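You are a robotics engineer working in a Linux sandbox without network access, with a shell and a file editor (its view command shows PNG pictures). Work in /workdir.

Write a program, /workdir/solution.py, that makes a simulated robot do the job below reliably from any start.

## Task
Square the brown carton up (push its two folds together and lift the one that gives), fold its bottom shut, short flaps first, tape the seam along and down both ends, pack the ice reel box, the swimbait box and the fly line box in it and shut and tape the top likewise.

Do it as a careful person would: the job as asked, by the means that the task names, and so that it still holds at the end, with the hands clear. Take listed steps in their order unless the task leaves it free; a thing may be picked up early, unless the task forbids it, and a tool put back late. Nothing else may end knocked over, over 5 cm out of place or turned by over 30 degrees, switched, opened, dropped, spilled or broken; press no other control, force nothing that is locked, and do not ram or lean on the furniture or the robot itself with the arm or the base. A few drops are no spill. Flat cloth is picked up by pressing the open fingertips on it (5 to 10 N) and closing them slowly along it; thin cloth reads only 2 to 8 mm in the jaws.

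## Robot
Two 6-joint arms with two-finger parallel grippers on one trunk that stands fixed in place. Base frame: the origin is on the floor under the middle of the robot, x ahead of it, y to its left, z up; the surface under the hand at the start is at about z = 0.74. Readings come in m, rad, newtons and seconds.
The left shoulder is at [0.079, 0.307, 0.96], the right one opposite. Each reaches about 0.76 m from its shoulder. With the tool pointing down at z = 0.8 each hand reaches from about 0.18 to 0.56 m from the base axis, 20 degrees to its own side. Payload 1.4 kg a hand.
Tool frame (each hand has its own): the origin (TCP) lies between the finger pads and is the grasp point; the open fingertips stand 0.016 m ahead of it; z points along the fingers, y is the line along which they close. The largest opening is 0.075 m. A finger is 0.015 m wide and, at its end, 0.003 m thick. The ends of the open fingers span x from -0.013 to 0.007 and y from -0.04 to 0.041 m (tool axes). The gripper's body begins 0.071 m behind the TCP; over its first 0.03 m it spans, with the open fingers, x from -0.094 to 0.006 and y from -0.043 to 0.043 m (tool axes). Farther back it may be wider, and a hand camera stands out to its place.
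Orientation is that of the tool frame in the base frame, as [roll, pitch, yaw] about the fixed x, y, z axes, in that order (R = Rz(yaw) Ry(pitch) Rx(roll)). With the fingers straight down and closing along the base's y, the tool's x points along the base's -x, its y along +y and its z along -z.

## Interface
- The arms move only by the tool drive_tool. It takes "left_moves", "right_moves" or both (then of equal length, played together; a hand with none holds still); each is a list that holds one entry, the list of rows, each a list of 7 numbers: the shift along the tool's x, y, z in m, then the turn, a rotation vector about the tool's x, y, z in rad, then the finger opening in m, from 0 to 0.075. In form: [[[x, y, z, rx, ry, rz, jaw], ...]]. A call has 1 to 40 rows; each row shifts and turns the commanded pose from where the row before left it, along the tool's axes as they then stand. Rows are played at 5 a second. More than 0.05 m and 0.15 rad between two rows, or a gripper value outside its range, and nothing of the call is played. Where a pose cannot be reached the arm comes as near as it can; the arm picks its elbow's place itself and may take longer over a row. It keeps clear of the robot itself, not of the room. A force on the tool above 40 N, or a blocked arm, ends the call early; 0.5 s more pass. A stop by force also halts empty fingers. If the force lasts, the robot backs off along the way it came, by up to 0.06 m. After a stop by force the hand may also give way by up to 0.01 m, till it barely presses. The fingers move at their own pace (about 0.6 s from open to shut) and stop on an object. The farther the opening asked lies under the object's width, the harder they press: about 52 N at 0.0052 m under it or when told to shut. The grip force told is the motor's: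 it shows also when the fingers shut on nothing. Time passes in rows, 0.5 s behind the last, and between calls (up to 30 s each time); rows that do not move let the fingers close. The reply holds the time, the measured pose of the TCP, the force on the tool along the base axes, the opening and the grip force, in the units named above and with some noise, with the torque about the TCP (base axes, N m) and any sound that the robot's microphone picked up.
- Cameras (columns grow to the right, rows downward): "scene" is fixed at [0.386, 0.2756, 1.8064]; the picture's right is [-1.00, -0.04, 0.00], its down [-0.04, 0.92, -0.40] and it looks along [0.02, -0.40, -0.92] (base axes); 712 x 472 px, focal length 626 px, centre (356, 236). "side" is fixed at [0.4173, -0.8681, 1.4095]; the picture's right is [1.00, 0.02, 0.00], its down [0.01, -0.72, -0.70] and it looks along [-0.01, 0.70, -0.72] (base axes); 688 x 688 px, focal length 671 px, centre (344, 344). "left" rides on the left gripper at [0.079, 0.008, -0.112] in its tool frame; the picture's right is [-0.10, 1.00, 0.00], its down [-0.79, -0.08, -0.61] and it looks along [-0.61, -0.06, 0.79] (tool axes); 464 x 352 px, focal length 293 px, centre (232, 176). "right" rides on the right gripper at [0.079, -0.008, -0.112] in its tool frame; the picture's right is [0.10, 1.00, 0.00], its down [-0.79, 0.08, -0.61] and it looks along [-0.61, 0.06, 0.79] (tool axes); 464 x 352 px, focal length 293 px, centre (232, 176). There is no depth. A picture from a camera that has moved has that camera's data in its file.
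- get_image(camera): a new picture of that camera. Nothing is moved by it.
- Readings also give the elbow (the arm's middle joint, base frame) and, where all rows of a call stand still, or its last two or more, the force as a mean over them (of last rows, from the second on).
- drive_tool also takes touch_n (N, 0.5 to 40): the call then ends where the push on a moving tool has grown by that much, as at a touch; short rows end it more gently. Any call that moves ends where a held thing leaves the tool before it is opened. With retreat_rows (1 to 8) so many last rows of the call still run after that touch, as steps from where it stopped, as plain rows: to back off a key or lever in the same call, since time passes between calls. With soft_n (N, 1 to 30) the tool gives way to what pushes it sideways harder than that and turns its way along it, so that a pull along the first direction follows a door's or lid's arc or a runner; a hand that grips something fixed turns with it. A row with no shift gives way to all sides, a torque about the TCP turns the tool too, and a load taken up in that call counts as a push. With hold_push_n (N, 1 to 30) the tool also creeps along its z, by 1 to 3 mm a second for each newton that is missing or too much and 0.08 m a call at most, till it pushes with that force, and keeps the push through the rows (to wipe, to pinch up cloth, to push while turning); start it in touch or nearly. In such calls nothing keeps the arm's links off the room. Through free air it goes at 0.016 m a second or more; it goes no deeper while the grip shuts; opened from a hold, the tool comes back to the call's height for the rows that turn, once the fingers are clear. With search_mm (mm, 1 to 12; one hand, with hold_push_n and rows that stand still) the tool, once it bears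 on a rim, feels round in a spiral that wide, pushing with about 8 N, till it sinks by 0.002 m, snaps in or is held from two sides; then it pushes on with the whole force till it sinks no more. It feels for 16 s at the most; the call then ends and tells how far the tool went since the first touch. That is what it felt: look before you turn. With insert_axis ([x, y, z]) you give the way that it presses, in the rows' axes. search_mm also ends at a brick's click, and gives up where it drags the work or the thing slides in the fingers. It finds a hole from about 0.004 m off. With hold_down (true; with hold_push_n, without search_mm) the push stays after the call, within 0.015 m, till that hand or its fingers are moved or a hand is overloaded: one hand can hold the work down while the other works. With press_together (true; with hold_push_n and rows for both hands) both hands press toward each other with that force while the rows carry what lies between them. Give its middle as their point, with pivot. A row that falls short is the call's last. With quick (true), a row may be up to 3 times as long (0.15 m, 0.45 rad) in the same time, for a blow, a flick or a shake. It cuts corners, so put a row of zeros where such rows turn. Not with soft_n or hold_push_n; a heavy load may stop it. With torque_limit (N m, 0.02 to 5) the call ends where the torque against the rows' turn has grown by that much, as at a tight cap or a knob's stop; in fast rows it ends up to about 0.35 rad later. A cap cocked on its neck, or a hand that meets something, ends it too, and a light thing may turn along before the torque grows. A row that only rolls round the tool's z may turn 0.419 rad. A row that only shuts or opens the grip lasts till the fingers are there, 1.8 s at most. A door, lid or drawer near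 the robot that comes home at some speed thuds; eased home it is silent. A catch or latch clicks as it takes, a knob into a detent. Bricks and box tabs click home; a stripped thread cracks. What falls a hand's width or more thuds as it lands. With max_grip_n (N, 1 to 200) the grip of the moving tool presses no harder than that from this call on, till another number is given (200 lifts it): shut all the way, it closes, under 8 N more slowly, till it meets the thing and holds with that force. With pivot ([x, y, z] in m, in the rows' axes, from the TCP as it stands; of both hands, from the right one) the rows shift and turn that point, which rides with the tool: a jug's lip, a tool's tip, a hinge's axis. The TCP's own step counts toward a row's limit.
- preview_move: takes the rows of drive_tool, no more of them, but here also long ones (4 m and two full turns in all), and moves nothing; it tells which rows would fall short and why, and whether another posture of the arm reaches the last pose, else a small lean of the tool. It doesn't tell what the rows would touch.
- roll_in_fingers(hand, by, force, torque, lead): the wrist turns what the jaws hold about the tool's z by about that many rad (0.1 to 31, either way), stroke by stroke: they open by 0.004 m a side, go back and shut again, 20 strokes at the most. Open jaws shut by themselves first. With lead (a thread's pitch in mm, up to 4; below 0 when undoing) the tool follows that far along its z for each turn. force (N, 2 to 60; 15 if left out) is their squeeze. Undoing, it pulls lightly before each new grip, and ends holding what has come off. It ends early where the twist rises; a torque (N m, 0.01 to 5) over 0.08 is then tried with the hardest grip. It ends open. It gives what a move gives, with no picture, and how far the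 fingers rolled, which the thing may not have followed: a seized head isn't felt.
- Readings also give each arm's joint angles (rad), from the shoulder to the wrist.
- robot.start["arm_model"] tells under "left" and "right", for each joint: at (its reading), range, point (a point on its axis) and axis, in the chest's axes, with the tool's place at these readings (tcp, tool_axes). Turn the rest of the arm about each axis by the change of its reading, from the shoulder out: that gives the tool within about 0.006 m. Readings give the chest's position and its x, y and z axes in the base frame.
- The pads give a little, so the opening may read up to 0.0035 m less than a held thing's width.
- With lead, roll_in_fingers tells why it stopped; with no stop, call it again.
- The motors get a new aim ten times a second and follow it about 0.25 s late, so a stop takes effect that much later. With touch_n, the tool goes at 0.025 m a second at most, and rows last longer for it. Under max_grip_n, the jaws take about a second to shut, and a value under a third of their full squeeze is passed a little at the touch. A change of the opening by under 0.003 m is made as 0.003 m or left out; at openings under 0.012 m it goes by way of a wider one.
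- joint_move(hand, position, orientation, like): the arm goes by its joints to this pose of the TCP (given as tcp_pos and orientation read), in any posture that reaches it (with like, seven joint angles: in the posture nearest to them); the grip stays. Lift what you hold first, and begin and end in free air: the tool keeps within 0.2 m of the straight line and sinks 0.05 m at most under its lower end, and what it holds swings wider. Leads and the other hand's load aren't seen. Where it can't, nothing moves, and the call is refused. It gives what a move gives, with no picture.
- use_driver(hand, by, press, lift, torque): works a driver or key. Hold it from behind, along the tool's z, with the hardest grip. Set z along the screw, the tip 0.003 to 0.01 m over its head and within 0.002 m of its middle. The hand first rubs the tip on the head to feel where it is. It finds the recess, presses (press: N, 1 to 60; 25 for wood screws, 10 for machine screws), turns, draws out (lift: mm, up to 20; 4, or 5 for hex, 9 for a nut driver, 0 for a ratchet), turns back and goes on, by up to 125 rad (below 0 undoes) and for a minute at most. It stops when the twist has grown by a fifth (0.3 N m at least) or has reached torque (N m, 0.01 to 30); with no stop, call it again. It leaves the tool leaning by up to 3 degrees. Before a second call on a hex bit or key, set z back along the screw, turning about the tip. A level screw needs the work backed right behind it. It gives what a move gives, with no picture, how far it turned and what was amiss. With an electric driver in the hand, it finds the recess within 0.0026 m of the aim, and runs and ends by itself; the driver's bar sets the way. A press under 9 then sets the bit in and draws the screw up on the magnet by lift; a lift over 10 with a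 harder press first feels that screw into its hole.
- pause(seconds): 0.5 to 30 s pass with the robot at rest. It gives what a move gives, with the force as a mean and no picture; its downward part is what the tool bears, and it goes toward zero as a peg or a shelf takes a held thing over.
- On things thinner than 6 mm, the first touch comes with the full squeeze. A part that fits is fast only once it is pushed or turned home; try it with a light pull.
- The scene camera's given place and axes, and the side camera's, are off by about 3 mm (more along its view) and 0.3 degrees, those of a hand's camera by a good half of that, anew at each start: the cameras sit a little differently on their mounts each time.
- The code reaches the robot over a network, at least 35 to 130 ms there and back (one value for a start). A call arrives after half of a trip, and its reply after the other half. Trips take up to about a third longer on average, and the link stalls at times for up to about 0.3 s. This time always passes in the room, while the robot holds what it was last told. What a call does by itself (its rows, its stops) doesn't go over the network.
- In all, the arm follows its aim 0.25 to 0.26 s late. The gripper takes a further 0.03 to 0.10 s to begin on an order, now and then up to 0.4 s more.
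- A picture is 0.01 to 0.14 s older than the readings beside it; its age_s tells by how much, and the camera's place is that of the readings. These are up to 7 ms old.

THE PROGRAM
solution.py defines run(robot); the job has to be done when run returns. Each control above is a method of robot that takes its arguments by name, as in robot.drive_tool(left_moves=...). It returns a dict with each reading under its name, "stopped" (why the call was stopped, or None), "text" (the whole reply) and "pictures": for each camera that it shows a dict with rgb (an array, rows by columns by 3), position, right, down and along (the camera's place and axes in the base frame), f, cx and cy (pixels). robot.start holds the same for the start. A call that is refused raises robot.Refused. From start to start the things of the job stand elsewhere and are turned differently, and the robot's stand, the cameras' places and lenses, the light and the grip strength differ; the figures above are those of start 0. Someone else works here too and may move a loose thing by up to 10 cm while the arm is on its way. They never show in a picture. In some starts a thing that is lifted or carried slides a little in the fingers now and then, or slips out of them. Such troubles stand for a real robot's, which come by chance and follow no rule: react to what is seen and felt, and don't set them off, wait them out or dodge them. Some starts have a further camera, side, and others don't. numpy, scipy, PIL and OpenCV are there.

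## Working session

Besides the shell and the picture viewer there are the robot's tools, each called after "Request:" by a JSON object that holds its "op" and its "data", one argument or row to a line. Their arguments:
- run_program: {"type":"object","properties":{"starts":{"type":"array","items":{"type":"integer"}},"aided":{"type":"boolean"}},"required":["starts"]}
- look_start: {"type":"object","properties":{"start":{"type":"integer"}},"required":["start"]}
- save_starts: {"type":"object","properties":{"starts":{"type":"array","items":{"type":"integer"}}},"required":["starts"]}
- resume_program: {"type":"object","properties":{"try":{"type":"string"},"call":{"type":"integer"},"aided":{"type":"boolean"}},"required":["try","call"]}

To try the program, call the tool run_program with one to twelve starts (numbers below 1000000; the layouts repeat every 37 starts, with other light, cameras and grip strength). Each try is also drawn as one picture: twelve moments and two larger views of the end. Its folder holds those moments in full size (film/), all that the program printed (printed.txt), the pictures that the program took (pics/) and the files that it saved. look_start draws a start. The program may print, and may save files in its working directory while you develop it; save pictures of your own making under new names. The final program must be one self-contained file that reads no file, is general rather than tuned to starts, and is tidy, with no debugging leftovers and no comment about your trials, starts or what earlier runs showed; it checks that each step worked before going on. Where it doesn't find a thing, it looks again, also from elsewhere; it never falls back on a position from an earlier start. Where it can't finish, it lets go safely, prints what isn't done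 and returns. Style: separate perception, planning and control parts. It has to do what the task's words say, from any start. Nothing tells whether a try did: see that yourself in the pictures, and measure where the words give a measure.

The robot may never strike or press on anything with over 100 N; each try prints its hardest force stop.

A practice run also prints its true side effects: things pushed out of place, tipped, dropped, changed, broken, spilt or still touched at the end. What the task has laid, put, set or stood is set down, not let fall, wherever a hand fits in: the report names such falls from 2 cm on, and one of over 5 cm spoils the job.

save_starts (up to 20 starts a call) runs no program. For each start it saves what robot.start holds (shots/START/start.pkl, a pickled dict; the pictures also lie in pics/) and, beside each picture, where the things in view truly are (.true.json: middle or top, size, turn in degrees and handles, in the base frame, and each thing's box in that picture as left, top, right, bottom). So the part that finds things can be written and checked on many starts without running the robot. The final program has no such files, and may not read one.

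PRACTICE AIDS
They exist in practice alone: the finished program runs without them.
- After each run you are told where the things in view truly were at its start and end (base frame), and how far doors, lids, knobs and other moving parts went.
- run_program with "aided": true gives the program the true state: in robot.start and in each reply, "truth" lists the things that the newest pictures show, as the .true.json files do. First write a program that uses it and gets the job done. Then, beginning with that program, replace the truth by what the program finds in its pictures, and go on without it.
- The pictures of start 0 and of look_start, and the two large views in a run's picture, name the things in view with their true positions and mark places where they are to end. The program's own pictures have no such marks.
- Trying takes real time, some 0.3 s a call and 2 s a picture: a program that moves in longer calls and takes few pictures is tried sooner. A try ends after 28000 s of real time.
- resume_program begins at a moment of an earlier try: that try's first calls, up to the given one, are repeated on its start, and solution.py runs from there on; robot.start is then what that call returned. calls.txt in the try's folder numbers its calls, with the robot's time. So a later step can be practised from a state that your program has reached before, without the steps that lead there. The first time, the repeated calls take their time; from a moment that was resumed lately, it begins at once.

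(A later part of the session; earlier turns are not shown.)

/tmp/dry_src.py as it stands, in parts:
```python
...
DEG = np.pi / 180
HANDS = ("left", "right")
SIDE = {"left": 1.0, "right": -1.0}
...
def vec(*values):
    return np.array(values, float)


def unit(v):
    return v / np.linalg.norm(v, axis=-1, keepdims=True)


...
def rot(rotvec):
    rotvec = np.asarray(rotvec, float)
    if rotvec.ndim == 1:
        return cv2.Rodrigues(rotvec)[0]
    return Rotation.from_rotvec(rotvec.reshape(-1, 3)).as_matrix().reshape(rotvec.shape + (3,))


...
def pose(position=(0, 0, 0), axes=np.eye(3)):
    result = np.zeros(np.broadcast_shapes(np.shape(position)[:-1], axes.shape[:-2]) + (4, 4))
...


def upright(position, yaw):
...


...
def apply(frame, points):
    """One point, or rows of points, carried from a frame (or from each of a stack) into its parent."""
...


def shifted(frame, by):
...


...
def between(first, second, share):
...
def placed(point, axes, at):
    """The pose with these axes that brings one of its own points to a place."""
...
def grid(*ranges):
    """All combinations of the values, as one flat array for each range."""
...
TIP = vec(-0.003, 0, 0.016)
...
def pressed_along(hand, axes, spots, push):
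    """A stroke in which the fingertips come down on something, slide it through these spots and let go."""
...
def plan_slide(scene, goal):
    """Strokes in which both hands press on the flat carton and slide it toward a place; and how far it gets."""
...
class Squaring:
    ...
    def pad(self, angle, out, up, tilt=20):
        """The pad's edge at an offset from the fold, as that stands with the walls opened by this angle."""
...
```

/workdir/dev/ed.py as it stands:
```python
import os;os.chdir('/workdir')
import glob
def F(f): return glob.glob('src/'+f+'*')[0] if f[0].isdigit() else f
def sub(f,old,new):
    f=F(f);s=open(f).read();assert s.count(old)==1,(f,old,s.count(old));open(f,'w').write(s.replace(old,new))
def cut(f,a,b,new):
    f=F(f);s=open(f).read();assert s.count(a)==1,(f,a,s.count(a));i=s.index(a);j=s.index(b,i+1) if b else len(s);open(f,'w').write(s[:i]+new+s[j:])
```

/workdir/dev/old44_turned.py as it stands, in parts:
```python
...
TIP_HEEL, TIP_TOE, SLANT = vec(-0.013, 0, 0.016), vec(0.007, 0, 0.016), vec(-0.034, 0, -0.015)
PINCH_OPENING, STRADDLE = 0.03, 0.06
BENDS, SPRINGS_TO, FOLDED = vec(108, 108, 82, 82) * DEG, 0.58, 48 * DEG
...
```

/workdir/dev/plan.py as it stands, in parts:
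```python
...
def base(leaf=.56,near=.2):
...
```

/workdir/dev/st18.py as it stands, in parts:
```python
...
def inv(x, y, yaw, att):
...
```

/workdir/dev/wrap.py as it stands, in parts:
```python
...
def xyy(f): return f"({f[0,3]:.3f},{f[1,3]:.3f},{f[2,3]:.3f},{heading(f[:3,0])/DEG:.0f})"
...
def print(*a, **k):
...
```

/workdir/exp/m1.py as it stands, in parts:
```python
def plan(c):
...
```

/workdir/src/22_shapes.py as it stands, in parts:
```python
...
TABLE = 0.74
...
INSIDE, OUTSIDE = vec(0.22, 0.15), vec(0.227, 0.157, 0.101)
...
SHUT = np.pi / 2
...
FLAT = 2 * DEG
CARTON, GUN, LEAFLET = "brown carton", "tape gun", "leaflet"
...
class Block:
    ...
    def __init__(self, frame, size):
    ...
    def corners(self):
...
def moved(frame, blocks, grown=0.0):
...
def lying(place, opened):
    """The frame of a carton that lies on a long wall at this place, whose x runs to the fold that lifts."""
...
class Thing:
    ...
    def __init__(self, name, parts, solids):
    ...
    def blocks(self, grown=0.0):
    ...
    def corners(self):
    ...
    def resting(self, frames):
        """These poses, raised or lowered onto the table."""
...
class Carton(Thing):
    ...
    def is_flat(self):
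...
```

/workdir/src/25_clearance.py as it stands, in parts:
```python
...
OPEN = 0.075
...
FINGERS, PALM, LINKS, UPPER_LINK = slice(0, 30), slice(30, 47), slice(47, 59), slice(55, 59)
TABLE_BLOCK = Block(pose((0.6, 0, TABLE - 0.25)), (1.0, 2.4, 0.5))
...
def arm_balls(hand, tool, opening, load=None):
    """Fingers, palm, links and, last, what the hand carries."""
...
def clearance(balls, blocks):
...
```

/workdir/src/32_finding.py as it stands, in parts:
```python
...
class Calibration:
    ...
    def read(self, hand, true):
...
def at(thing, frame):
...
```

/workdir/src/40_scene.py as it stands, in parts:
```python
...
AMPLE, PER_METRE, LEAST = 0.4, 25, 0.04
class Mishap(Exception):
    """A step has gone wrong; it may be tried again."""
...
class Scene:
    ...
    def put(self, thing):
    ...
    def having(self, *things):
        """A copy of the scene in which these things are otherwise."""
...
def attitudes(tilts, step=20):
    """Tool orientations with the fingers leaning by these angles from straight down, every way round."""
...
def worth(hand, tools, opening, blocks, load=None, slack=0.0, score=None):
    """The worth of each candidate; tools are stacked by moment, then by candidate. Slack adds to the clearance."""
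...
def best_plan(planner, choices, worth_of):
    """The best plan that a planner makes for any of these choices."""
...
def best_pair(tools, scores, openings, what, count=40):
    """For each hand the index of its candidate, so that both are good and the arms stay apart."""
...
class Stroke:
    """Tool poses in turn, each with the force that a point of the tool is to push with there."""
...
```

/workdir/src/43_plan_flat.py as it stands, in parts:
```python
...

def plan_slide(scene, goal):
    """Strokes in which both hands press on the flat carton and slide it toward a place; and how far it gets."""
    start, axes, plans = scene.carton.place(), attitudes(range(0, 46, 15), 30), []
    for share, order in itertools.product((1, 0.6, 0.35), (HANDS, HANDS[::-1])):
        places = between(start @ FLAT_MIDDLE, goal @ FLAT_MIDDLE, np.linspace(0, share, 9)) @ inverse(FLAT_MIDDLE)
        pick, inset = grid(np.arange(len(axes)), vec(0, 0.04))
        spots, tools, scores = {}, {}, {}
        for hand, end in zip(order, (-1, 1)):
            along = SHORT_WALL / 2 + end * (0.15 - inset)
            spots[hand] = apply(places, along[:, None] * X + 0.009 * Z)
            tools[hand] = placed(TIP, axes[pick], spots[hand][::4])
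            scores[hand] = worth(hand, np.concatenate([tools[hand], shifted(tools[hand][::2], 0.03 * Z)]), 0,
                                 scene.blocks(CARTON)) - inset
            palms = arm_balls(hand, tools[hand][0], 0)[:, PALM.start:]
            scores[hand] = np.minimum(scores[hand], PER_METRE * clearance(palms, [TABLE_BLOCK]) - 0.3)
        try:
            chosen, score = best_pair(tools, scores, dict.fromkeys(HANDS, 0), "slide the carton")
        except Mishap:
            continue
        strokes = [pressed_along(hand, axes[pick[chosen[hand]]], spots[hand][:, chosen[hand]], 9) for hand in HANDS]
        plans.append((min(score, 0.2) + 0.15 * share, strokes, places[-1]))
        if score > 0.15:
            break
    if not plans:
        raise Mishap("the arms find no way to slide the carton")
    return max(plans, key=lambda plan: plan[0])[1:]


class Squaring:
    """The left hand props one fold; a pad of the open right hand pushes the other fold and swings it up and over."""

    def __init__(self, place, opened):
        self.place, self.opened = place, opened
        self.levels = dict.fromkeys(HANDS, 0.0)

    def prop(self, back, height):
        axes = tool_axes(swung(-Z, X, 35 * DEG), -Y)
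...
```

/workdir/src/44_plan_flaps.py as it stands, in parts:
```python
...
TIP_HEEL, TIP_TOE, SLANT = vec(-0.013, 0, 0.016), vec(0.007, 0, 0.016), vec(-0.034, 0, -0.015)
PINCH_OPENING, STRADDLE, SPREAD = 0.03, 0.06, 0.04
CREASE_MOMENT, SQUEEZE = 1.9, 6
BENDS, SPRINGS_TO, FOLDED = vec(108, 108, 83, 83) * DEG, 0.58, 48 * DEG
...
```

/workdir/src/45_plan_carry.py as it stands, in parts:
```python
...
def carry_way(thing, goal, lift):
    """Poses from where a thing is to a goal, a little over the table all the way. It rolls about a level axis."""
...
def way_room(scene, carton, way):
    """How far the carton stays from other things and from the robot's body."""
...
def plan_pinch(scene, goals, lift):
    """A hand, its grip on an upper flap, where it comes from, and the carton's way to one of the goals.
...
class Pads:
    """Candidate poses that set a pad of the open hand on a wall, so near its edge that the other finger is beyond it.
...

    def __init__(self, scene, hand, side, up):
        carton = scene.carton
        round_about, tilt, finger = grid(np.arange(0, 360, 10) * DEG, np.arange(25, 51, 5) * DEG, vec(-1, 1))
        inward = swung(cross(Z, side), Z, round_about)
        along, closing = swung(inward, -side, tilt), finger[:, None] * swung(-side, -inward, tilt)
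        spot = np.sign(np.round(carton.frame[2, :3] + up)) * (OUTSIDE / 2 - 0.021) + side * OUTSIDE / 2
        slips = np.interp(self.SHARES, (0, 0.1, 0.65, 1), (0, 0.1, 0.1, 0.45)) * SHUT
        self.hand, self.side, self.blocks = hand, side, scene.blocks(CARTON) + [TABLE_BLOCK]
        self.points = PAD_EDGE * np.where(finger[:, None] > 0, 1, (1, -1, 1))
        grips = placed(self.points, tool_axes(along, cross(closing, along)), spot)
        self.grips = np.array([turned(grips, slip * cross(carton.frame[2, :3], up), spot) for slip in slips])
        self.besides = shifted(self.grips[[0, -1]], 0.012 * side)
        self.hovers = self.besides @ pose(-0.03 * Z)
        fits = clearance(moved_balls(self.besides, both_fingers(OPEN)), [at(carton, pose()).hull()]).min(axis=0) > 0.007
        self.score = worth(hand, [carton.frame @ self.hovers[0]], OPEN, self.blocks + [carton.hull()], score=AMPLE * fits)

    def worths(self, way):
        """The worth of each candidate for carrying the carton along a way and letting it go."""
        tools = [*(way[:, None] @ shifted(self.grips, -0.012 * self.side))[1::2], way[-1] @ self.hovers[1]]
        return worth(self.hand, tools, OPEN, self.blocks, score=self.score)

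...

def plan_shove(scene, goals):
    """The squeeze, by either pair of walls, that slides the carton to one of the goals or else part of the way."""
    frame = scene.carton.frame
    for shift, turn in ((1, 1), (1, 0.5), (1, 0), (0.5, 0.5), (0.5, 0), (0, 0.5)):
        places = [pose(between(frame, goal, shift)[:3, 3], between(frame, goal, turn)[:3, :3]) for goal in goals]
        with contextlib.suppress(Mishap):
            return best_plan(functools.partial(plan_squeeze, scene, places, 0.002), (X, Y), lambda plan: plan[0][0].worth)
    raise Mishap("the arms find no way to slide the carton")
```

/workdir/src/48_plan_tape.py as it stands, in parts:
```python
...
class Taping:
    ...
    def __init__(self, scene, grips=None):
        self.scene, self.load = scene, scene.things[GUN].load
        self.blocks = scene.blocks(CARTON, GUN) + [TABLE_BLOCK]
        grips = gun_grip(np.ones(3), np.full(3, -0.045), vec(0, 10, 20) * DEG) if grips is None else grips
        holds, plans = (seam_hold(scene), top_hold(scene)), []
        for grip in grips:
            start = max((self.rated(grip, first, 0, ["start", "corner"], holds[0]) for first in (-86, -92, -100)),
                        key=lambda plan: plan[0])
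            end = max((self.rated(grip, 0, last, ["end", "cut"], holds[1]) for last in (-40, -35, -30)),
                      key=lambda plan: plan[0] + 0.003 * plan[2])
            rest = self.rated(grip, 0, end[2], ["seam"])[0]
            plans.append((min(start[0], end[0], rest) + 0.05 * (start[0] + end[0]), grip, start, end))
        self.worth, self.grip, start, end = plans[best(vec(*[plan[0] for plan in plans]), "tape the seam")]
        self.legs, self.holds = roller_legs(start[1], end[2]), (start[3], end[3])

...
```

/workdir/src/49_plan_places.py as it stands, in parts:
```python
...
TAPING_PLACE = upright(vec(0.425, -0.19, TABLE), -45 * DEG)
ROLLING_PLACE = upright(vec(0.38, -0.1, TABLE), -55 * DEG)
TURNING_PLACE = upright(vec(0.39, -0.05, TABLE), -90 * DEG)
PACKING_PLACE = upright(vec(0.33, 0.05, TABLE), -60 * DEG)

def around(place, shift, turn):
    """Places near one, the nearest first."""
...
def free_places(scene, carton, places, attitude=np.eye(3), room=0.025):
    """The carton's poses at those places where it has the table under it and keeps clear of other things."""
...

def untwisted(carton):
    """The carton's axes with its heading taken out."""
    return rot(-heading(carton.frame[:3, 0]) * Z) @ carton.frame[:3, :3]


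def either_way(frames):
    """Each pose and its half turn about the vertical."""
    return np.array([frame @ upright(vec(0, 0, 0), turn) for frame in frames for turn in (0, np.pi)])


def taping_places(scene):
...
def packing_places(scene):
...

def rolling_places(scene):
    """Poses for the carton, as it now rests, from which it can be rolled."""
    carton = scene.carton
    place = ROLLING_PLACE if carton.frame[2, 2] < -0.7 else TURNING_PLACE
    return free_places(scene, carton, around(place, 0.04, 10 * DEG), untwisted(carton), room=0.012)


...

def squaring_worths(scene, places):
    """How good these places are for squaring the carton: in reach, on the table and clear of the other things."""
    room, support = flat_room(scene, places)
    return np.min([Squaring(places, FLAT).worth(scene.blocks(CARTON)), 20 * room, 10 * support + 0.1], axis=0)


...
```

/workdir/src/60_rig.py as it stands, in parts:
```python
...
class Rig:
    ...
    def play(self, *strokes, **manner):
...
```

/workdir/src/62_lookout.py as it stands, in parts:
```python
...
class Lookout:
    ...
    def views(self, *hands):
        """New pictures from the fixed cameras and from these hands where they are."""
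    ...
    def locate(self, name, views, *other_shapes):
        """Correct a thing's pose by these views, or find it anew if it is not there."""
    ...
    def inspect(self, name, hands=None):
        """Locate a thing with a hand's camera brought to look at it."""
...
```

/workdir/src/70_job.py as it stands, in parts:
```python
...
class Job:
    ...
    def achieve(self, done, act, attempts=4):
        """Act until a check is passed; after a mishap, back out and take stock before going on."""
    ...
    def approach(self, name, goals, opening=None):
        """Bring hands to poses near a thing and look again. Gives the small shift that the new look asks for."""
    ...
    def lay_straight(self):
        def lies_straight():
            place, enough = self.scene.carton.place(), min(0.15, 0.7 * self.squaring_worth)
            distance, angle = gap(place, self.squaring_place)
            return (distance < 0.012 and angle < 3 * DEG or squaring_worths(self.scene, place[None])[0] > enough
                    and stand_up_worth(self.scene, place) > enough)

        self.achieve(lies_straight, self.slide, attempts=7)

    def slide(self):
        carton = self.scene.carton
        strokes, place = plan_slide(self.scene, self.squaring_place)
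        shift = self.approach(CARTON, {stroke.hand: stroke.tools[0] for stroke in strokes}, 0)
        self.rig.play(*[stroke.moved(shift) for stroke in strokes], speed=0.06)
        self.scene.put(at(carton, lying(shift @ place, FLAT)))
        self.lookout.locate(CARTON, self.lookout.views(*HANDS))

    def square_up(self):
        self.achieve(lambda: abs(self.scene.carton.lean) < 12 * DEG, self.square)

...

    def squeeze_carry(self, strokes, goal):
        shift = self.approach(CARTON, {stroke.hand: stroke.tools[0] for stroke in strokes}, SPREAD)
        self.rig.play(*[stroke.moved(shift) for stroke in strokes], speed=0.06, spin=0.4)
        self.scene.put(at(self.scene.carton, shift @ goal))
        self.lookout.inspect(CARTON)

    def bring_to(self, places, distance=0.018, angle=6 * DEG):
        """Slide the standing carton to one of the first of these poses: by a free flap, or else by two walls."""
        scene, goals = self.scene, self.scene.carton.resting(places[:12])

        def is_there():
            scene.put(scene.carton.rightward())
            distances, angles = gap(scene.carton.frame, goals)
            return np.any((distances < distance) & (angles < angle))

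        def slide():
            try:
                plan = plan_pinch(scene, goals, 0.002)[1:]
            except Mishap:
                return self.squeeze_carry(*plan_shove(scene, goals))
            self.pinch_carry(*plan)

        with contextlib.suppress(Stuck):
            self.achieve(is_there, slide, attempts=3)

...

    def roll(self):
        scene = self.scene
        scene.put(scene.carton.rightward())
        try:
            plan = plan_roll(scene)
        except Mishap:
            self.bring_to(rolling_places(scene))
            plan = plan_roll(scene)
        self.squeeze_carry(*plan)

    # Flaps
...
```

```bash
cd /workdir && python3 - <<'EOF'
exec(open('/workdir/dev/ed.py').read())
cut('45','    def worths(self, way):','def plan_shove',r'''    def tools(self, way):
        """The candidates' poses as they come to the wall, carry the carton along a way and leave."""
        coming, leaving = ([way[end] @ poses[end] for poses in (self.hovers, self.besides, self.grips)] for end in (0, -1))
        return np.array([*coming, *way[:, None] @ self.grips, *leaving[::-1]])

    def worths(self, way):
        tools = [*(way[:, None] @ shifted(self.grips, -0.012 * self.side))[1::2], way[-1] @ self.hovers[1]]
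        return worth(self.hand, tools, OPEN, self.blocks, score=self.score)

    def stroke(self, way, index):
        forces = np.pad(-SQUEEZE * way[:, :3, :3] @ self.side, ((3, 3), (0, 0)))
        return Stroke(self.hand, self.tools(way)[:, index], forces, self.points[index])


def plan_squeeze(scene, goals, lift, axis=X):
    """The worth, the strokes and the goal of a move in which both hands carry the carton by two of its walls."""
    carton = scene.carton
    pair = {hand: Pads(scene, hand, axis * SIDE[hand] * np.sign(carton.frame[1, :3] @ axis), goals[0][2, :3])
            for hand in HANDS}

    def carry(rank):
        way = np.concatenate([carton.frame[None], carry_way(carton, goals[rank], lift), goals[rank][None]])
        room = PER_METRE * way_room(scene, carton, way[2:])
        picks, score = best_pair({hand: pads.tools(way)[4:13:4] for hand, pads in pair.items()},
                                 {hand: np.minimum(pads.worths(way), room) for hand, pads in pair.items()},
                                 dict.fromkeys(HANDS, OPEN), "take the carton between them", count=20)
        return score - 0.002 * rank, [pair[hand].stroke(way, picks[hand]) for hand in HANDS], goals[rank]

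    return best_plan(carry, range(len(goals)), lambda plan: plan[0])


''')
sub('45','lambda plan: plan[0][0].worth)','lambda plan: plan[0])')
EOF
cat > dev/st19.py <<'EOF'
exec(open('/workdir/dev/st18.py').read().split('S = [')[0])
for leaf in (.56, .7):
  sc = base(leaf)
  for l in [(x, y, yaw) for x in (.40, .43, .46) for y, yaw in ((-.1, -100), (-.06, -95), (-.06, -105), (-.1, -90), (-.14, -110))]:
    c = inv(*l, rot(SHUT * X)); s = sc.having(c); print(leaf, l, end=' ')
    for goals in (packing_places(s)[:30:6], taping_places(s)[:30:6], [upright(vec(x, l[1], 0), yaw * DEG) for x in (.34, .38, .42) for yaw in (-45, -70, -100)]):
        try: p = plan_pinch(s, [c.resting(k) for k in either_way(goals)], .02); print(f'| {p[0]:.2f}', p[1], xyy(p[4][-1]), end=' ')
        except Mishap: print('| -', end=' ')
    print()
EOF
time python3 dev/st18.py | tail -11; time python3 dev/st19.py
```

```text
shove from T / roll to L
(0.36, -0.12, -60) 0.00 0.23 0.25 0.00 | 0.26 0.29 0.17 0.30 0.17 0.26 0.08 0.29
(0.36, -0.08, -60) 0.00 0.21 0.24 0.00 | 0.23 0.26 0.17 0.27 0.17 0.24 0.10 0.26
(0.36, -0.08, -75) 0.00 0.00 0.08 0.00 | 0.28 0.31 0.20 0.26 0.23 0.29 0.20 0.26
(0.36, -0.04, -75) 0.00 0.00 0.08 0.00 | 0.26 0.29 0.20 0.26 0.22 0.26 0.20 0.25
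(0.36, -0.04, -90) 0.00 0.00 0.08 0.00 | 0.08 0.08 0.19 0.08 0.08 0.08 0.12 0.08
(0.4, -0.12, -60) 0.00 0.00 0.08 0.00 | 0.30 0.30 0.20 0.30 0.25 0.30 0.20 0.30
(0.4, -0.08, -60) 0.00 0.00 0.08 0.00 | 0.31 0.32 0.20 0.32 0.26 0.31 0.20 0.30
(0.4, -0.08, -75) 0.00 0.00 0.08 0.00 | 0.28 0.31 0.20 0.28 0.25 0.29 0.20 0.28
(0.4, -0.04, -75) 0.00 0.00 0.08 0.00 | 0.27 0.30 0.20 0.29 0.23 0.27 0.20 0.28
(0.4, -0.04, -90) 0.00 0.00 0.08 0.00 | 0.26 0.26 0.23 0.26 0.25 0.26 0.23 0.24
0.56 (0.4, -0.1, -100) | - | 0.14 right (0.365,-0.205,135) | 0.05 right (0.340,-0.100,135) 
0.56 (0.4, -0.06, -95) | - | - | - 
0.56 (0.4, -0.06, -105) | - | 0.07 right (0.365,-0.205,135) | - 
0.56 (0.4, -0.1, -90) | - | - | - 
0.56 (0.4, -0.14, -110) | - | 0.18 right (0.365,-0.205,135) | 0.18 right (0.340,-0.140,135) 
0.56 (0.43, -0.1, -100) | - | 0.09 right (0.365,-0.205,135) | - 
0.56 (0.43, -0.06, -95) | - | - | - 
0.56 (0.43, -0.06, -105) | - | - | - 
0.56 (0.43, -0.1, -90) | - | - | - 
0.56 (0.43, -0.14, -110) | 0.14 left (0.330,0.050,-60) | 0.14 right (0.365,-0.205,135) | 0.14 left (0.340,-0.140,-45) 
0.56 (0.46, -0.1, -100) | 0.14 left (0.330,0.050,-60) | 0.09 left (0.380,-0.190,-45) | 0.14 left (0.340,-0.100,-45) 
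0.56 (0.46, -0.06, -95) | 0.06 left (0.330,0.050,-60) | 0.05 right (0.380,-0.190,-40) | 0.06 left (0.340,-0.060,-45) 
0.56 (0.46, -0.06, -105) | 0.18 left (0.330,0.030,-45) | 0.10 left (0.380,-0.190,-45) | 0.20 left (0.340,-0.060,-45) 
0.56 (0.46, -0.1, -90) | - | - | - 
0.56 (0.46, -0.14, -110) | 0.21 left (0.330,0.030,-45) | 0.07 left (0.365,-0.190,-50) | 0.20 left (0.340,-0.140,-45) 
0.7 (0.4, -0.1, -100) | - | - | 0.05 right (0.340,-0.100,135) 
0.7 (0.4, -0.06, -95) | - | - | - 
0.7 (0.4, -0.06, -105) | - | - | - 
0.7 (0.4, -0.1, -90) | - | - | - 
0.7 (0.4, -0.14, -110) | - | - | 0.18 right (0.340,-0.140,135) 
0.7 (0.43, -0.1, -100) | - | - | - 
0.7 (0.43, -0.06, -95) | - | - | - 
0.7 (0.43, -0.06, -105) | - | - | - 
0.7 (0.43, -0.1, -90) | - | - | - 
0.7 (0.43, -0.14, -110) | 0.14 left (0.330,0.050,-60) | - | 0.14 left (0.340,-0.140,-45) 
0.7 (0.46, -0.1, -100) | 0.14 left (0.330,0.050,-60) | - | 0.14 left (0.340,-0.100,-45) 
0.7 (0.46, -0.06, -95) | 0.06 left (0.330,0.050,-60) | - | 0.06 left (0.340,-0.060,-45) 
0.7 (0.46, -0.06, -105) | 0.18 left (0.330,0.030,-45) | 0.06 left (0.425,-0.175,-40) | 0.20 left (0.340,-0.060,-45) 
0.7 (0.46, -0.1, -90) | - | - | - 
0.7 (0.46, -0.14, -110) | 0.21 left (0.330,0.030,-45) | - | 0.20 left (0.340,-0.140,-45) 
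real	0m11.708s
user	0m11.554s
sys	0m0.254s

real	1m15.145s
user	1m12.543s
sys	0m1.813s
```

```bash
cd /workdir && python3 - <<'EOF'
exec(open('/workdir/dev/ed.py').read())
sub('45','def __init__(self, scene, hand, side, up):','def __init__(self, scene, hand, side, up, offset):')
sub('45','* (OUTSIDE / 2 - 0.021) + side * OUTSIDE / 2','* (OUTSIDE / 2 - 0.021) + side * OUTSIDE / 2 + offset * X')
sub('45','def plan_squeeze(scene, goals, lift, axis=X):','def plan_squeeze(scene, goals, lift, axis=X, offset=0.0):')
sub('45',"""goals[0][2, :3])
            for hand in HANDS}""","""goals[0][2, :3], offset)
            for hand in HANDS}""")
cut('45','def plan_shove',None,'''def plan_shove(scene, goals):
    """The squeeze, by either pair of walls, that slides the carton to one of the goals or else part of the way."""
    frame = scene.carton.frame
    holds = [(X, 0)] + [(Y, offset) for offset in (0, -0.04, -0.075) if abs(frame[2, 2]) > 0.7]
    for shift, turn in ((1, 1), (1, 0.5), (1, 0), (0.5, 0.5), (0.5, 0), (0, 0.5)):
        places = [pose(between(frame, goal, shift)[:3, 3], between(frame, goal, turn)[:3, :3]) for goal in goals]
        with contextlib.suppress(Mishap):
            return best_plan(lambda hold: plan_squeeze(scene, places, 0.002, *hold), holds, lambda plan: plan[0])
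    raise Mishap("the arms find no way to slide the carton")


''')
EOF
cat > dev/st20.py <<'EOF'
exec(open('/workdir/dev/st18.py').read().split('S = [')[0])
def sq(c, goals, lift, *a):
    try: return plan_squeeze(sc.having(c), goals, lift, *a)[0]
    except Mishap: return 0
S = [(x, y, yaw) for x in (.35, .38) for y, yaw in ((-.12, -50), (-.08, -50), (-.08, -60), (-.04, -60), (-.04, -75))]
L = [(x, y, yaw) for x in (.31, .35) for y, yaw in ((-.08, -70), (-.04, -80), (0, -80), (0, -90))]
U = [(x, y, yaw) for x in (.40, .44) for y, yaw in ((0, -90), (0, -80), (.04, -90), (-.04, -80))]
print('shove from T / roll to L', L)
for s in S:
    c = inv(*s, rot(np.pi * X))
    print(s, ' '.join(f"{max(sq(inv(*t, rot(np.pi * X)), [c.frame], .002, *a) for a in ((X,), (Y,), (Y, -.04), (Y, -.075))):.2f}" for t in ((.425, -.19, -45), (.41, -.175, -35), (.39, -.15, -45), (.45, -.2, -50), (.45, -.22, -55))), '|',
          ' '.join(f"{sq(c, [inv(*l, rot(-SHUT * X)).frame], .008, X):.2f}" for l in L))
print('roll to U', U)
for l in L:
    c = inv(*l, rot(-SHUT * X))
    print(l, ' '.join(f"{sq(c, [inv(*u, np.eye(3)).frame], .008, X):.2f}" for u in U))
EOF
time python3 dev/st20.py
```

```text
shove from T / roll to L [(0.31, -0.08, -70), (0.31, -0.04, -80), (0.31, 0, -80), (0.31, 0, -90), (0.35, -0.08, -70), (0.35, -0.04, -80), (0.35, 0, -80), (0.35, 0, -90)]
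(0.35, -0.12, -50) 0.00 0.25 0.30 0.00 0.00 | 0.00 0.00 0.00 0.00 0.09 0.00 0.00 0.00
(0.35, -0.08, -50) 0.00 0.25 0.29 0.00 0.00 | 0.00 0.00 0.00 0.00 0.09 0.00 0.00 0.00
(0.35, -0.08, -60) 0.00 0.21 0.26 0.00 0.00 | 0.07 0.00 0.00 0.00 0.18 0.00 0.00 0.00
(0.35, -0.04, -60) 0.00 0.16 0.21 0.00 0.00 | 0.16 0.00 0.00 0.00 0.20 0.00 0.00 0.00
(0.35, -0.04, -75) 0.00 0.00 0.08 0.00 0.00 | 0.25 0.00 0.11 0.11 0.27 0.21 0.20 0.11
(0.38, -0.12, -50) 0.00 0.16 0.30 0.00 0.00 | 0.00 0.00 0.00 0.00 0.00 0.00 0.00 0.00
(0.38, -0.08, -50) 0.00 0.16 0.29 0.00 0.00 | 0.00 0.00 0.00 0.00 0.00 0.00 0.00 0.00
(0.38, -0.08, -60) 0.00 0.17 0.22 0.00 0.00 | 0.04 0.00 0.00 0.00 0.14 0.00 0.00 0.00
(0.38, -0.04, -60) 0.00 0.17 0.14 0.00 0.00 | 0.07 0.00 0.00 0.00 0.14 0.00 0.00 0.00
(0.38, -0.04, -75) 0.00 0.00 0.08 0.00 0.00 | 0.22 0.00 0.00 0.00 0.25 0.18 0.16 0.00
roll to U [(0.4, 0, -90), (0.4, 0, -80), (0.4, 0.04, -90), (0.4, -0.04, -80), (0.44, 0, -90), (0.44, 0, -80), (0.44, 0.04, -90), (0.44, -0.04, -80)]
(0.31, -0.08, -70) 0.00 0.00 0.00 0.00 0.21 0.08 0.21 0.08
(0.31, -0.04, -80) 0.00 0.00 0.00 0.00 0.24 0.08 0.24 0.08
(0.31, 0, -80) 0.00 0.00 0.00 0.00 0.24 0.08 0.24 0.08
(0.31, 0, -90) 0.00 0.00 0.00 0.00 0.24 0.08 0.24 0.08
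(0.35, -0.08, -70) 0.00 0.00 0.00 0.00 0.13 0.08 0.21 0.08
(0.35, -0.04, -80) 0.00 0.00 0.00 0.00 0.24 0.08 0.24 0.08
(0.35, 0, -80) 0.00 0.00 0.00 0.00 0.24 0.08 0.24 0.08
(0.35, 0, -90) 0.00 0.00 0.00 0.00 0.24 0.08 0.24 0.08
real	0m12.298s
user	0m12.164s
sys	0m0.186s
```

```bash
cd /workdir && python3 - <<'EOF'
exec(open('/workdir/dev/ed.py').read())
sub('45','def __init__(self, scene, hand, side, up, offset):','def __init__(self, scene, hand, side, up):')
sub('45',' + offset * X','')
cut('45','def plan_squeeze',None,'''def plan_squeeze(scene, goals):
    """The worth, the strokes and the goal of a roll of the carton between both hands, which hold its end walls."""
    carton = scene.carton
    pair = {hand: Pads(scene, hand, X * SIDE[hand] * np.sign(carton.frame[1, 0]), goals[0][2, :3]) for hand in HANDS}

    def carry(rank):
        way = np.concatenate([carton.frame[None], carry_way(carton, goals[rank], 0.008), goals[rank][None]])
        room = PER_METRE * way_room(scene, carton, way[2:])
        picks, score = best_pair({hand: pads.tools(way)[4:13:4] for hand, pads in pair.items()},
                                 {hand: np.minimum(pads.worths(way), room) for hand, pads in pair.items()},
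                                 dict.fromkeys(HANDS, OPEN), "take the carton between them", count=20)
        return score - 0.002 * rank, [pair[hand].stroke(way, picks[hand]) for hand in HANDS], goals[rank]

    return best_plan(carry, range(len(goals)), lambda plan: plan[0])


''')
cut('43','def plan_slide','class Squaring','''def plan_slide(scene, goal):
    """Strokes in which both hands press on top of the carton and slide it toward a pose; and how far it gets."""
    carton, axes, plans = scene.carton, attitudes(range(0, 46, 15), 30), []
    hull, flat = carton.hull(), carton.is_flat()
    height = 0.009 if flat else hull.corners()[:, 2].max() - TABLE
    for share, order in itertools.product((1, 0.6, 0.35), (HANDS, HANDS[::-1])):
        way = between(carton.frame, goal, np.linspace(0, share, 9))
        pick, inset = grid(np.arange(len(axes)), vec(0, 0.2))
        trailing = -0.15 * height * unit(way[-1, :3, 3] - way[0, :3, 3] + 1e-9) @ way[0, :3, :3] * (0, 1, 1)
        spots, tools, scores = {}, {}, {}
        for hand, end in zip(order, (-1, 1)):
            spots[hand] = apply(way, end * (0.8 - inset[:, None]) * hull.half[0] * X + trailing)
            spots[hand][..., 2] = TABLE + height
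            tools[hand] = placed(TIP, axes[pick], spots[hand][::4])
            scores[hand] = worth(hand, np.concatenate([tools[hand], shifted(tools[hand][::2], 0.03 * Z)]), 0,
                                 scene.blocks(CARTON)) - inset / 5
            palms = arm_balls(hand, shifted(tools[hand][0], -height * Z), 0)[:, PALM.start:]
            scores[hand] = np.minimum(scores[hand], PER_METRE * clearance(palms, [TABLE_BLOCK]) - 0.08)
        try:
            chosen, score = best_pair(tools, scores, dict.fromkeys(HANDS, 0), "slide the carton")
        except Mishap:
            continue
        strokes = [pressed_along(hand, axes[pick[chosen[hand]]], spots[hand][:, chosen[hand]], 9 if flat else 5)
                   for hand in HANDS]
        plans.append((min(score, 0.2) + 0.15 * share, strokes, way[-1]))
        if score > 0.15:
            break
    if not plans:
        raise Mishap("the arms find no way to slide the carton")
    return max(plans, key=lambda plan: plan[0])[1:]


''')
sub('44','CREASE_MOMENT, SQUEEZE = 1.9, 6','CREASE_MOMENT, SQUEEZE = 1.9, 7')
sub('44','PINCH_OPENING, STRADDLE, SPREAD = 0.03, 0.06, 0.04','PINCH_OPENING, STRADDLE = 0.03, 0.06')
sub('49','''ROLLING_PLACE = upright(vec(0.38, -0.1, TABLE), -55 * DEG)
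TURNING_PLACE = upright(vec(0.39, -0.05, TABLE), -90 * DEG)
''','''ROLLING_PLACES = upright(vec((0.35, -0.04, TABLE), (0.34, -0.06, TABLE), (0.44, 0, TABLE)), vec(-80, -75, -90) * DEG)
''')
cut('49','def rolling_places','def squaring_worths','''def rolling_places(scene, rolled=0):
    """Poses for a carton that is rolled toward the robot, a quarter turn at a time, till its open end is up."""
    carton = scene.carton
    quarter = int(carton.frame[2, 2] > -0.7) + rolled
    return free_places(scene, carton, around(ROLLING_PLACES[quarter], 0.04, 10 * DEG),
                       rot((2 + quarter) * SHUT * X), room=0.012)


''')
cut('49','def untwisted','def either_way','')
cut('70','    def squeeze_carry','    def bring_to','')
sub('70','''                return self.squeeze_carry(*plan_shove(scene, goals))''','''                return self.slide(goals[0])''')
cut('70','    def slide(self):','    def square_up','''    def slide(self, goal):
        strokes, reached = plan_slide(self.scene, goal)
        shift = self.approach(CARTON, {stroke.hand: stroke.tools[0] for stroke in strokes}, 0)
        self.rig.play(*[stroke.moved(shift) for stroke in strokes], speed=0.06)
        self.scene.put(at(self.scene.carton, shift @ reached))
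        self.lookout.locate(CARTON, self.lookout.views(*HANDS))

''')
sub('70','self.achieve(lies_straight, self.slide, attempts=7)','self.achieve(lies_straight, lambda: self.slide(lying(self.squaring_place, FLAT)), attempts=7)')
cut('70','    def roll(self):','    # Flaps','''    def roll(self):
        scene = self.scene
        self.bring_to(rolling_places(scene), 0.025, 8 * DEG)
        _, strokes, goal = plan_squeeze(scene, rolling_places(scene, 1)[:80:4])
        shift = self.approach(CARTON, {stroke.hand: stroke.tools[0] for stroke in strokes}, OPEN)
        self.rig.play(*[stroke.moved(shift) for stroke in strokes], speed=0.05, spin=0.3)
        scene.put(at(scene.carton, shift @ goal))
        self.lookout.inspect(CARTON)

''')
EOF
grep -n "SPREAD\|plan_shove\|TURNING_PLACE\|untwisted\|FLAT_MIDDLE" src/*; cat src/62_lookout.py | sed -n 5,120p
```

```text
src/43_plan_flat.py:6:FLAT_MIDDLE, FLAT_SIZE = pose((SHORT_WALL / 2, 0, 0.006)), (0.372, 0.255, 0.012)
src/43_plan_flat.py:14:    rim = Block(FLAT_MIDDLE, FLAT_SIZE).rim(0, 0.03)
src/70_job.py:107:        sweep = between(scene.carton.place() @ FLAT_MIDDLE, self.squaring_place @ FLAT_MIDDLE, np.linspace(0, 1, 6))
SEARCH_SPOTS = (("right", 0.43, -0.5), ("left", 0.45, 0.2), ("left", 0.62, 0.1), ("right", 0.45, -0.2),
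                ("left", 0.3, 0.1), ("right", 0.3, -0.45), ("left", 0.45, 0.38), ("right", 0.55, -0.62),
                ("right", 0.65, -0.2))
SURE, FAIR, FEW_POINTS = 0.7, 0.35, 25


class Lookout:
    def __init__(self, rig):
        self.rig, self.scene = rig, rig.scene
        self.fixed = [camera for camera in rig.calibration.cameras if camera not in HANDS]

    def views(self, *hands):
        """New pictures from the fixed cameras and from these hands where they are."""
        return [self.rig.view(camera) for camera in self.fixed + list(hands)]

    def look(self, hand, points, **wishes):
        """Take a hand's camera to where it sees the points."""
        rig = self.rig
        rig.travel(hand, plan_look(self.scene, hand, rig.calibration.mounts[hand], rig.at(hand), rig.balls(OTHER[hand]),
                                   points, **wishes))
        return rig.view(hand)

    def look_over(self, hand, x, y):
        return self.look(hand, np.column_stack(grid(x + vec(-0.12, 0, 0.12), y + vec(-0.13, 0, 0.13), [TABLE])),
                         distance=0.4)

    def survey(self):
        """Calibrate hands and cameras on the flat carton, and find everything."""
        rig, scene = self.rig, self.scene
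        scene.put(at(Thing(LEAFLET, {}, [Block(pose((0.8, -0.1, 0.88)), (0.56, 1.0, 0.3))]), pose()))
        views = [rig.view(camera, picture) for camera, picture in rig.reading["pictures"].items()]
        rig.rest(*HANDS)
        views += self.views()
        flat = Carton(frame=lying(upright(TABLE * Z, -SHUT), FLAT))
        for spots in np.array_split(np.arange(len(SEARCH_SPOTS)), 4):
            views += [self.look_over(*SEARCH_SPOTS[k]) for k in spots[:2]]
            rough = [view for view in views if view.camera not in HANDS]
            fits = [refined(rough, guess, TRUNK) for guess in guesses(views, flat, [flat.frame[:3, :3]])]
            scene.put(best_fit(fits).thing)
            for hand in HANDS:
                rig.rest(OTHER[hand])
                earlier = []
                for _ in range(5):
                    views.append(self.look(hand, scene.carton.hull().rim(0, 0.13), unlike=earlier, distance=0.36))
                    earlier.append(rig.at(hand))
            rig.rest(*HANDS)
            if rig.calibration.fit(views, scene.carton, TRUNK + PLINTHS).share > FAIR:
                break
        else:
            raise Stuck(f"the {CARTON} is nowhere to be seen")
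        scene.put(right_way_round(views, scene.carton))
        scene.table = find_table(views)
        del scene.things[LEAFLET]
        for thing in [leaflet(), tape_gun(), *map(item, ITEMS)]:
            scene.put(self.search([thing], [np.eye(3)], views))

    def search(self, shapes, attitudes, views):
        """Find a thing anywhere; where these views don't show it, look from elsewhere."""
        name = shapes[0].name
        for hand, x, y in [(None, 0, 0), ("neither", 0, 0), *SEARCH_SPOTS]:
            if hand == "neither":
                self.rig.rest(*HANDS)
                views = [view for view in views if view.camera in HANDS] + self.views()
            elif hand in self.rig.held:
                continue
            elif hand:
                views = views + [self.look_over(hand, x, y)]
            fit = best_fit(find(views, shape, attitudes, self.scene.hiding(name)) for shape in shapes)
            if fit.hits >= FEW_POINTS and fit.share >= FAIR * (0.6 if name == LEAFLET else 1):
                return fit.thing
        raise Stuck(f"the {name} is nowhere to be seen")

    def glance(self, name, views, *other_shapes):
        """Correct a thing's pose by these views. Gives False if they show that it is gone."""
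        shapes, hiding = [self.scene.things[name], *other_shapes], self.scene.hiding(name)
        fit = best_fit(refined(views, shape, hiding) for shape in shapes)
        if fit.shown < FEW_POINTS:
            return True
        if fit.share < SURE:
            fit = best_fit([fit] + [find(views, shape, [shape.frame[:3, :3]], hiding) for shape in shapes])
        if fit.share >= FAIR:
            self.scene.put(nearest_twin(fit.thing, shapes[0].frame))
        return fit.share >= FAIR

    def locate(self, name, views, *other_shapes):
        """Correct a thing's pose by these views, or find it anew if it is not there."""
        if not self.glance(name, views, *other_shapes):
            self.find_anew(name, views, *other_shapes)
        return self.scene.things[name]

    def find_anew(self, name, views, *other_shapes):
        thing = self.scene.things[name]
        self.scene.put(nearest_twin(self.search([thing, *other_shapes], resting_attitudes(thing), views), thing.frame))

    def inspect(self, name, hands=None):
        """Locate a thing with a hand's camera brought to look at it."""
        self.glance(name, self.views())
        thing = self.scene.things[name]
        points = apply(thing.frame, thing.corners())
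        hands = hands or [max(set(HANDS) - set(self.rig.held), key=lambda hand: SIDE[hand] * points[:, 1].mean())]
        return self.locate(name, [self.look(hand, points) for hand in hands] + self.views())

    def inspect_load(self, hand, *others):
        """Find out how a thing sits in a hand's fingers, with the help of the other hand's camera if that is named."""
        rig, (name, _) = self.rig, self.rig.held[hand]
        thing, tool = self.scene.things[name], rig.at(hand)
        (blocks,) = thing.parts.values()
        views = [self.look(other, apply(thing.frame, blocks[0].corners()), distance=0.28,
                           facing=tool[:3, 1] * np.sign(tool[:3, 1] @ (ARM_BASE[other] - tool[:3, 3]))) for other in others]
        fit = refined(views + self.views(hand), thing, self.scene.hiding(name), NARROWING, tool)
        if fit.share < FAIR:
            raise Mishap(f"the {name} has shifted in the fingers")
        self.scene.put(fit.thing)
        rig.held[hand] = name, inverse(fit.thing.frame) @ tool
        return rig.held[hand][1]
```

```bash
cd /workdir && cat src/32_finding.py | sed -n 5,175p
```

```text
JOINT_DOUBT = vec(0.5, 1.0, 1.0, 2.0, 2.0, 3.0) * DEG
MOUNT_DOUBT = vec(*[0.0018] * 3, *[0.2 * DEG] * 3)
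FIXED_DOUBT = vec(0.003, 0.003, 0.006, *[0.3 * DEG] * 3)
PLACE_DOUBT = vec(0.03, 0.03, 0.3)
GRIP_DOUBT = vec(0.008, 0.001, 0.008, 0.5 * DEG, 8 * DEG, 0.5 * DEG)
NARROWING = (0.024, 0.012, 0.006, 0.003, 0.003)


def read_pose(reading, hand):
    return pose(reading[hand + "_tcp_pos"], Rotation.from_euler("xyz", reading[hand + "_orientation"]).as_matrix())


def nudged(frame, values):
    """A pose slid along the table and turned about its own place."""
    return shifted(turned(frame, values[2] * Z, frame[:3, 3]), (values[0], values[1], 0))


class Calibration:
    """What lies between the told poses of hands and cameras and the true ones."""

    def __init__(self, start):
        self.cameras = list(start["pictures"])
        self.mounts = {hand: inverse(read_pose(start, hand)) @ camera_frame(start["pictures"][hand]) for hand in HANDS}
        self.doubt = np.concatenate([JOINT_DOUBT] * 2 + [MOUNT_DOUBT if c in HANDS else FIXED_DOUBT for c in self.cameras])
        self.values = np.zeros(len(self.doubt))

    def bent(self, hand, tool, sense):
        offsets = self.values.reshape(-1, 6)[HANDS.index(hand)]
        return bent(hand, tool, sense * (offsets + sag(hand, tool))) @ inverse(bent(hand, tool, 0)) @ tool

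    def true(self, hand, read):
        return self.bent(hand, read, 1)

    def read(self, hand, true):
        return self.bent(hand, true, -1)

    def camera(self, camera, given):
        if camera in HANDS:
            given = self.true(camera, given @ inverse(self.mounts[camera])) @ self.mounts[camera]
        error = self.values.reshape(-1, 6)[2 + self.cameras.index(camera)]
        return given @ pose(error[:3], rot(error[3:]))

    def fit(self, views, carton, hiding):
        """Fit all errors, and the carton's place, to its outline in many views."""
        start, values = carton.frame, np.append(self.values, np.zeros(3))

        def misses(trial):
            self.values, carton.frame = trial[:-3], nudged(start, trial[-3:])
            blocks = carton.blocks()
            for view in views:
                view.frame = self.camera(view.camera, view.given)
            return np.concatenate([line.misses(blocks) for line in lines])

        for within in (0.036, 0.024) + NARROWING:
            lines = [Outline(view, carton.blocks(), hiding).search("card", within) for view in views]
            weights = 0.05 * np.concatenate([line.weights for line in lines])
            values = adjust(misses, weights, values, np.append(self.doubt, PLACE_DOUBT), within / 3)
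            misses(values)
        return Fit(carton, *agreement(lines, carton.blocks()))


class Fit:
    """A thing as fitted to some views: how many points of its outline they show, and what share lie on edges."""

    def __init__(self, thing, hits, shown):
        self.thing, self.hits, self.shown, self.share = thing, hits, shown, hits / max(shown, 1)
        self.merit = hits * self.share


def best_fit(fits):
    return max(fits, key=lambda fit: fit.merit)


def at(thing, frame):
    twin = copy.copy(thing)
    twin.frame = frame
    return twin


def variants(thing, holder=None):
    """The thing as a function of the values that pictures can correct, and how far each may be off."""
    if holder is not None:
        seat = inverse(holder) @ thing.frame
        return lambda values: at(thing, holder @ pose(values[:3], rot(values[3:])) @ seat), GRIP_DOUBT
    if not isinstance(thing, Carton) or thing.is_flat():
        return lambda values: at(thing, nudged(thing.frame, values)), PLACE_DOUBT

    def shape(values):
        carton = thing.changed(lean=thing.lean + values[3], upper=thing.upper + values[4:])
        return at(carton, carton.resting(nudged(thing.frame, values)))

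    loose = np.where(np.abs(thing.upper - SHUT) < 12 * DEG, 1, 8) if thing.stands() else np.ones(4)
    return shape, np.concatenate([PLACE_DOUBT, [5 * DEG if thing.stands() else 20 * DEG], loose * DEG])


def refined(views, thing, hiding, narrowing=NARROWING, holder=None):
    """Fit a thing to the views from nearby: on the table, or in the fingers of a tool at the holder's pose."""
    shape, spread = variants(thing, holder)
    values = np.zeros(len(spread))
    (colour, _), = thing.parts.items()

    def seen(trial):
        variant = shape(trial)
        return moved(variant.frame, variant.parts[colour])

    def misses(trial):
        blocks = seen(trial)
        return np.concatenate([line.misses(blocks) for line in lines])

    for within in narrowing:
        lines = [Outline(view, seen(values), hiding).search(colour, within) for view in views]
        weights = np.concatenate([line.weights * (0.15 if line.view.camera in HANDS else 0.1) for line in lines])
        values = adjust(misses, weights, values, spread, within / 3)
    return Fit(shape(values), *agreement(lines, seen(values)))


def board_edges(boards):
    """Points along the side edges and the far edge of boards, each with the direction that leaves the board there."""
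    across, along = np.linspace(-0.92, 0.92, 12), np.linspace(-0.3, 0.9, 5)
    points = np.vstack([X + across[:, None] * Y] + [along[:, None] * X + side * Y for side in (-1, 1)])
    outward = np.repeat([X, -Y, Y], [len(across), len(along), len(along)], axis=0)
    return (np.array([apply(board.frame, points * board.half) for board in boards]),
            np.array([outward @ board.frame[:3, :3].T for board in boards]))


def edge_evidence(view, points, outward, hiding):
    """How plainly card ends at each of these points: from a little below zero to one, and zero out of sight."""
    contrast = 0
    for offset in (0.003, 0.006):
        inside, outside = (view.project(points + sense * offset * outward) for sense in (-1, 1))
        shade = np.log(sample(view.light, inside) / sample(view.light, outside))
        card = sample(view.like("card"), inside)
        contrast += card * np.minimum(2.5 * np.abs(shade) + 1 - sample(view.like("card"), outside), 1) - 0.3 * (1 - card)
    return (contrast / 2 - 0.15) * view.clear_to(points - 0.004 * outward, hiding) * view.clear_to(points + 0.006 * outward, ())


def with_flap_read(views, carton, index, hiding):
    """The carton with an upper flap at the angle at which it explains most edges that nothing else explains."""
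    angles = np.arange(-10, 121 if index in SHORTS else 91, 2) * DEG
    flaps = moved(carton.seat(index), [flap(SIDES[index], angle) for angle in angles])
    others = carton.without_flap(index)
    own, rest = board_edges(flaps), board_edges([board for board in others if board.half[0] < FLAP / 1.9])
    score = -2.0 * np.minimum(np.abs(angles - carton.upper[index]), 1)
    for view in views:
        weight = 1 if view.camera in HANDS else 0.5
        score += weight * edge_evidence(view, *own, hiding + others).sum(axis=1)
        taken = np.maximum(edge_evidence(view, *rest, hiding + others), 0)
        score -= [weight * np.sum(taken * board.hides(view.frame[:3, 3], rest[0] - 0.004 * rest[1])) for board in flaps]
    return carton.folded([index], angles[np.argmax(ndimage.gaussian_filter1d(score, 1))])


def likeliest(views, thing, frames, inset, pitch, count=1):
    """Those of many poses at which the thing's edges lie best within its colour."""
    (colour, blocks), = thing.parts.items()
    points = np.vstack([block.rim(inset, pitch) for block in blocks])
    points = points[np.unique(np.rint(points / (0.7 * pitch)), axis=0, return_index=True)[1]]
    votes = [(view, view.free * np.minimum(2.5 * cv2.blur(view.like(colour), (3, 3)) - 1, 1)) for view in views]
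    scores = np.concatenate([sum(view.lookup(vote, view.project(apply(part, points))).sum(axis=-1) for view, vote in votes)
                             for part in np.array_split(frames, len(frames) // 2000 + 1)])
    chosen = []
    for _ in range(count):
        chosen.append(frames[scores.argmax()])
        distance, angle = gap(frames, chosen[-1])
        scores[(distance < 0.04) & (angle < 25 * DEG)] = -np.inf
    return chosen


def scattered(frame, spots, turns):
    """A pose moved to each spot on the table and turned by each angle."""
    spot, turn = grid(np.arange(len(spots)), turns)
    return upright(np.column_stack([spots[spot], np.full(len(spot), frame[2, 3])]), turn) @ pose(axes=frame[:3, :3])
```

```bash
cd /workdir && sed -n 176,263p src/32_finding.py
```

```text
def spots_in(xs, ys, pitch):
    return np.column_stack(grid(np.arange(*xs, pitch), np.arange(*ys, pitch)))


def spots_with(views, colour, height, count):
    """The spots above the table at which the views agree best on this colour."""
    spots = spots_in((0.1, 0.9), (-0.85, 0.6), 0.008)
    points = np.column_stack([spots, np.full(len(spots), height)])
    votes = sum(view.lookup(view.free * (cv2.blur(view.like(colour), (5, 5)) - 0.2), view.project(points))
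                for view in views)
    best = np.argsort(-votes)[:count]
    return spots[best[votes[best] > 0.2]]


def guesses(views, thing, attitudes):
    """A few likely poses of a thing anywhere on the table, resting in one of these attitudes."""
    (colour, blocks), = thing.parts.items()
    found = []
    for axes in attitudes:
        frame = thing.resting(pose(axes=axes))
        if colour == "card":
            frames = scattered(frame, spots_in((0.2, 0.66), (-0.5, 0.3), 0.015), np.arange(-90, 90, 6) * DEG)
            found += likeliest(views, thing, frames, 0.008, 0.06, count=3)
        elif colour == "paper":
            frames = scattered(frame, spots_in((0.45, 0.9), (-0.45, 0.2), 0.012), np.arange(-28, 29, 4) * DEG)
            found += likeliest(views, thing, frames, 0.007, 0.03, count=3)
        elif len(spots := spots_with(views, colour, TABLE + 0.03, 150)):
            frames = scattered(frame, spots, np.arange(0, 360, 10) * DEG)
            frames = shifted(frames, (frames[:, :3, 3] - apply(frames, blocks[0].frame[:3, 3])) * (1, 1, 0))
            found += likeliest(views, thing, frames, 0.004, 0.012, count=3)
    return [at(thing, frame) for frame in found]


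def find(views, thing, attitudes, hiding):
    """The best fit of a thing anywhere on the table."""
    fits = [refined(views, guess, hiding, NARROWING[thing.name in ITEMS:]) for guess in guesses(views, thing, attitudes)]
    return best_fit(fits or [Fit(thing, 0, 0)])


def resting_attitudes(thing):
    """The ways in which a thing may lie on the table."""
    if thing.name in ITEMS:
        return [np.eye(3), rot(SHUT * X), rot(SHUT * Y)]
    if thing.name == GUN:
        return [np.eye(3), rot(np.pi * X), *GUN_PROPPED]
    if thing.is_flat():
        return [thing.frame[:3, :3]]
    return [np.eye(3), rot(SHUT * X), rot(np.pi * X)]


def nearest_twin(thing, frame):
    """Of a thing's poses that look alike, the one that is turned least from this frame."""
    if thing.name == GUN or gap(thing.frame, frame)[1] < SHUT:
        return thing
    twin = at(thing, nudged(thing.frame, (0, 0, np.pi)))
    if thing.name == CARTON and not thing.is_flat():
        twin = thing.half_turned()
    return min(thing, twin, key=lambda other: gap(other.frame, frame)[1])


def right_way_round(views, carton):
    """The flat carton or its half turn, whichever has the slots of its upper layer on dark lines."""
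    def darkness(twin):
        along, end, across = grid(np.linspace(0.065, 0.115, 8), [-1, 1], np.linspace(-0.012, 0.012, 17))
        points = apply(twin.place(), np.column_stack([0.04 + across, end * along, np.full(len(end), 0.01)]))
        total = 0
        for view in views:
            light = sample(view.light, view.project(points)).reshape(-1, 17)
            seen = view.clear_to(points, ()).reshape(-1, 17).all(axis=1)
            total += np.sum(seen * (np.median(light, axis=1) - light.min(axis=1) - 0.2))
        return total

    return max(carton, at(carton, nudged(carton.frame, (0, 0, np.pi))), key=darkness)


def find_table(views):
    """The outline of the part of the table that the views show."""
    xs, ys = np.arange(0.0, 1.0, 0.01), np.arange(-1.0, 0.8, 0.01)
    points = np.column_stack(grid(xs, ys, [TABLE]))
    votes = sum(view.lookup(view.free * (view.like("table") - 0.3), view.project(points)) for view in views)
    patches, count = ndimage.label(ndimage.binary_opening(votes.reshape(len(xs), -1) > 0.2, iterations=2))
    sizes = np.bincount(patches.ravel(), minlength=2)[1:]
    table = np.isin(patches, 1 + np.flatnonzero(sizes > 0.15 * sizes.max())).ravel()
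    return ConvexHull(points[table, :2]).equations if count else None
```

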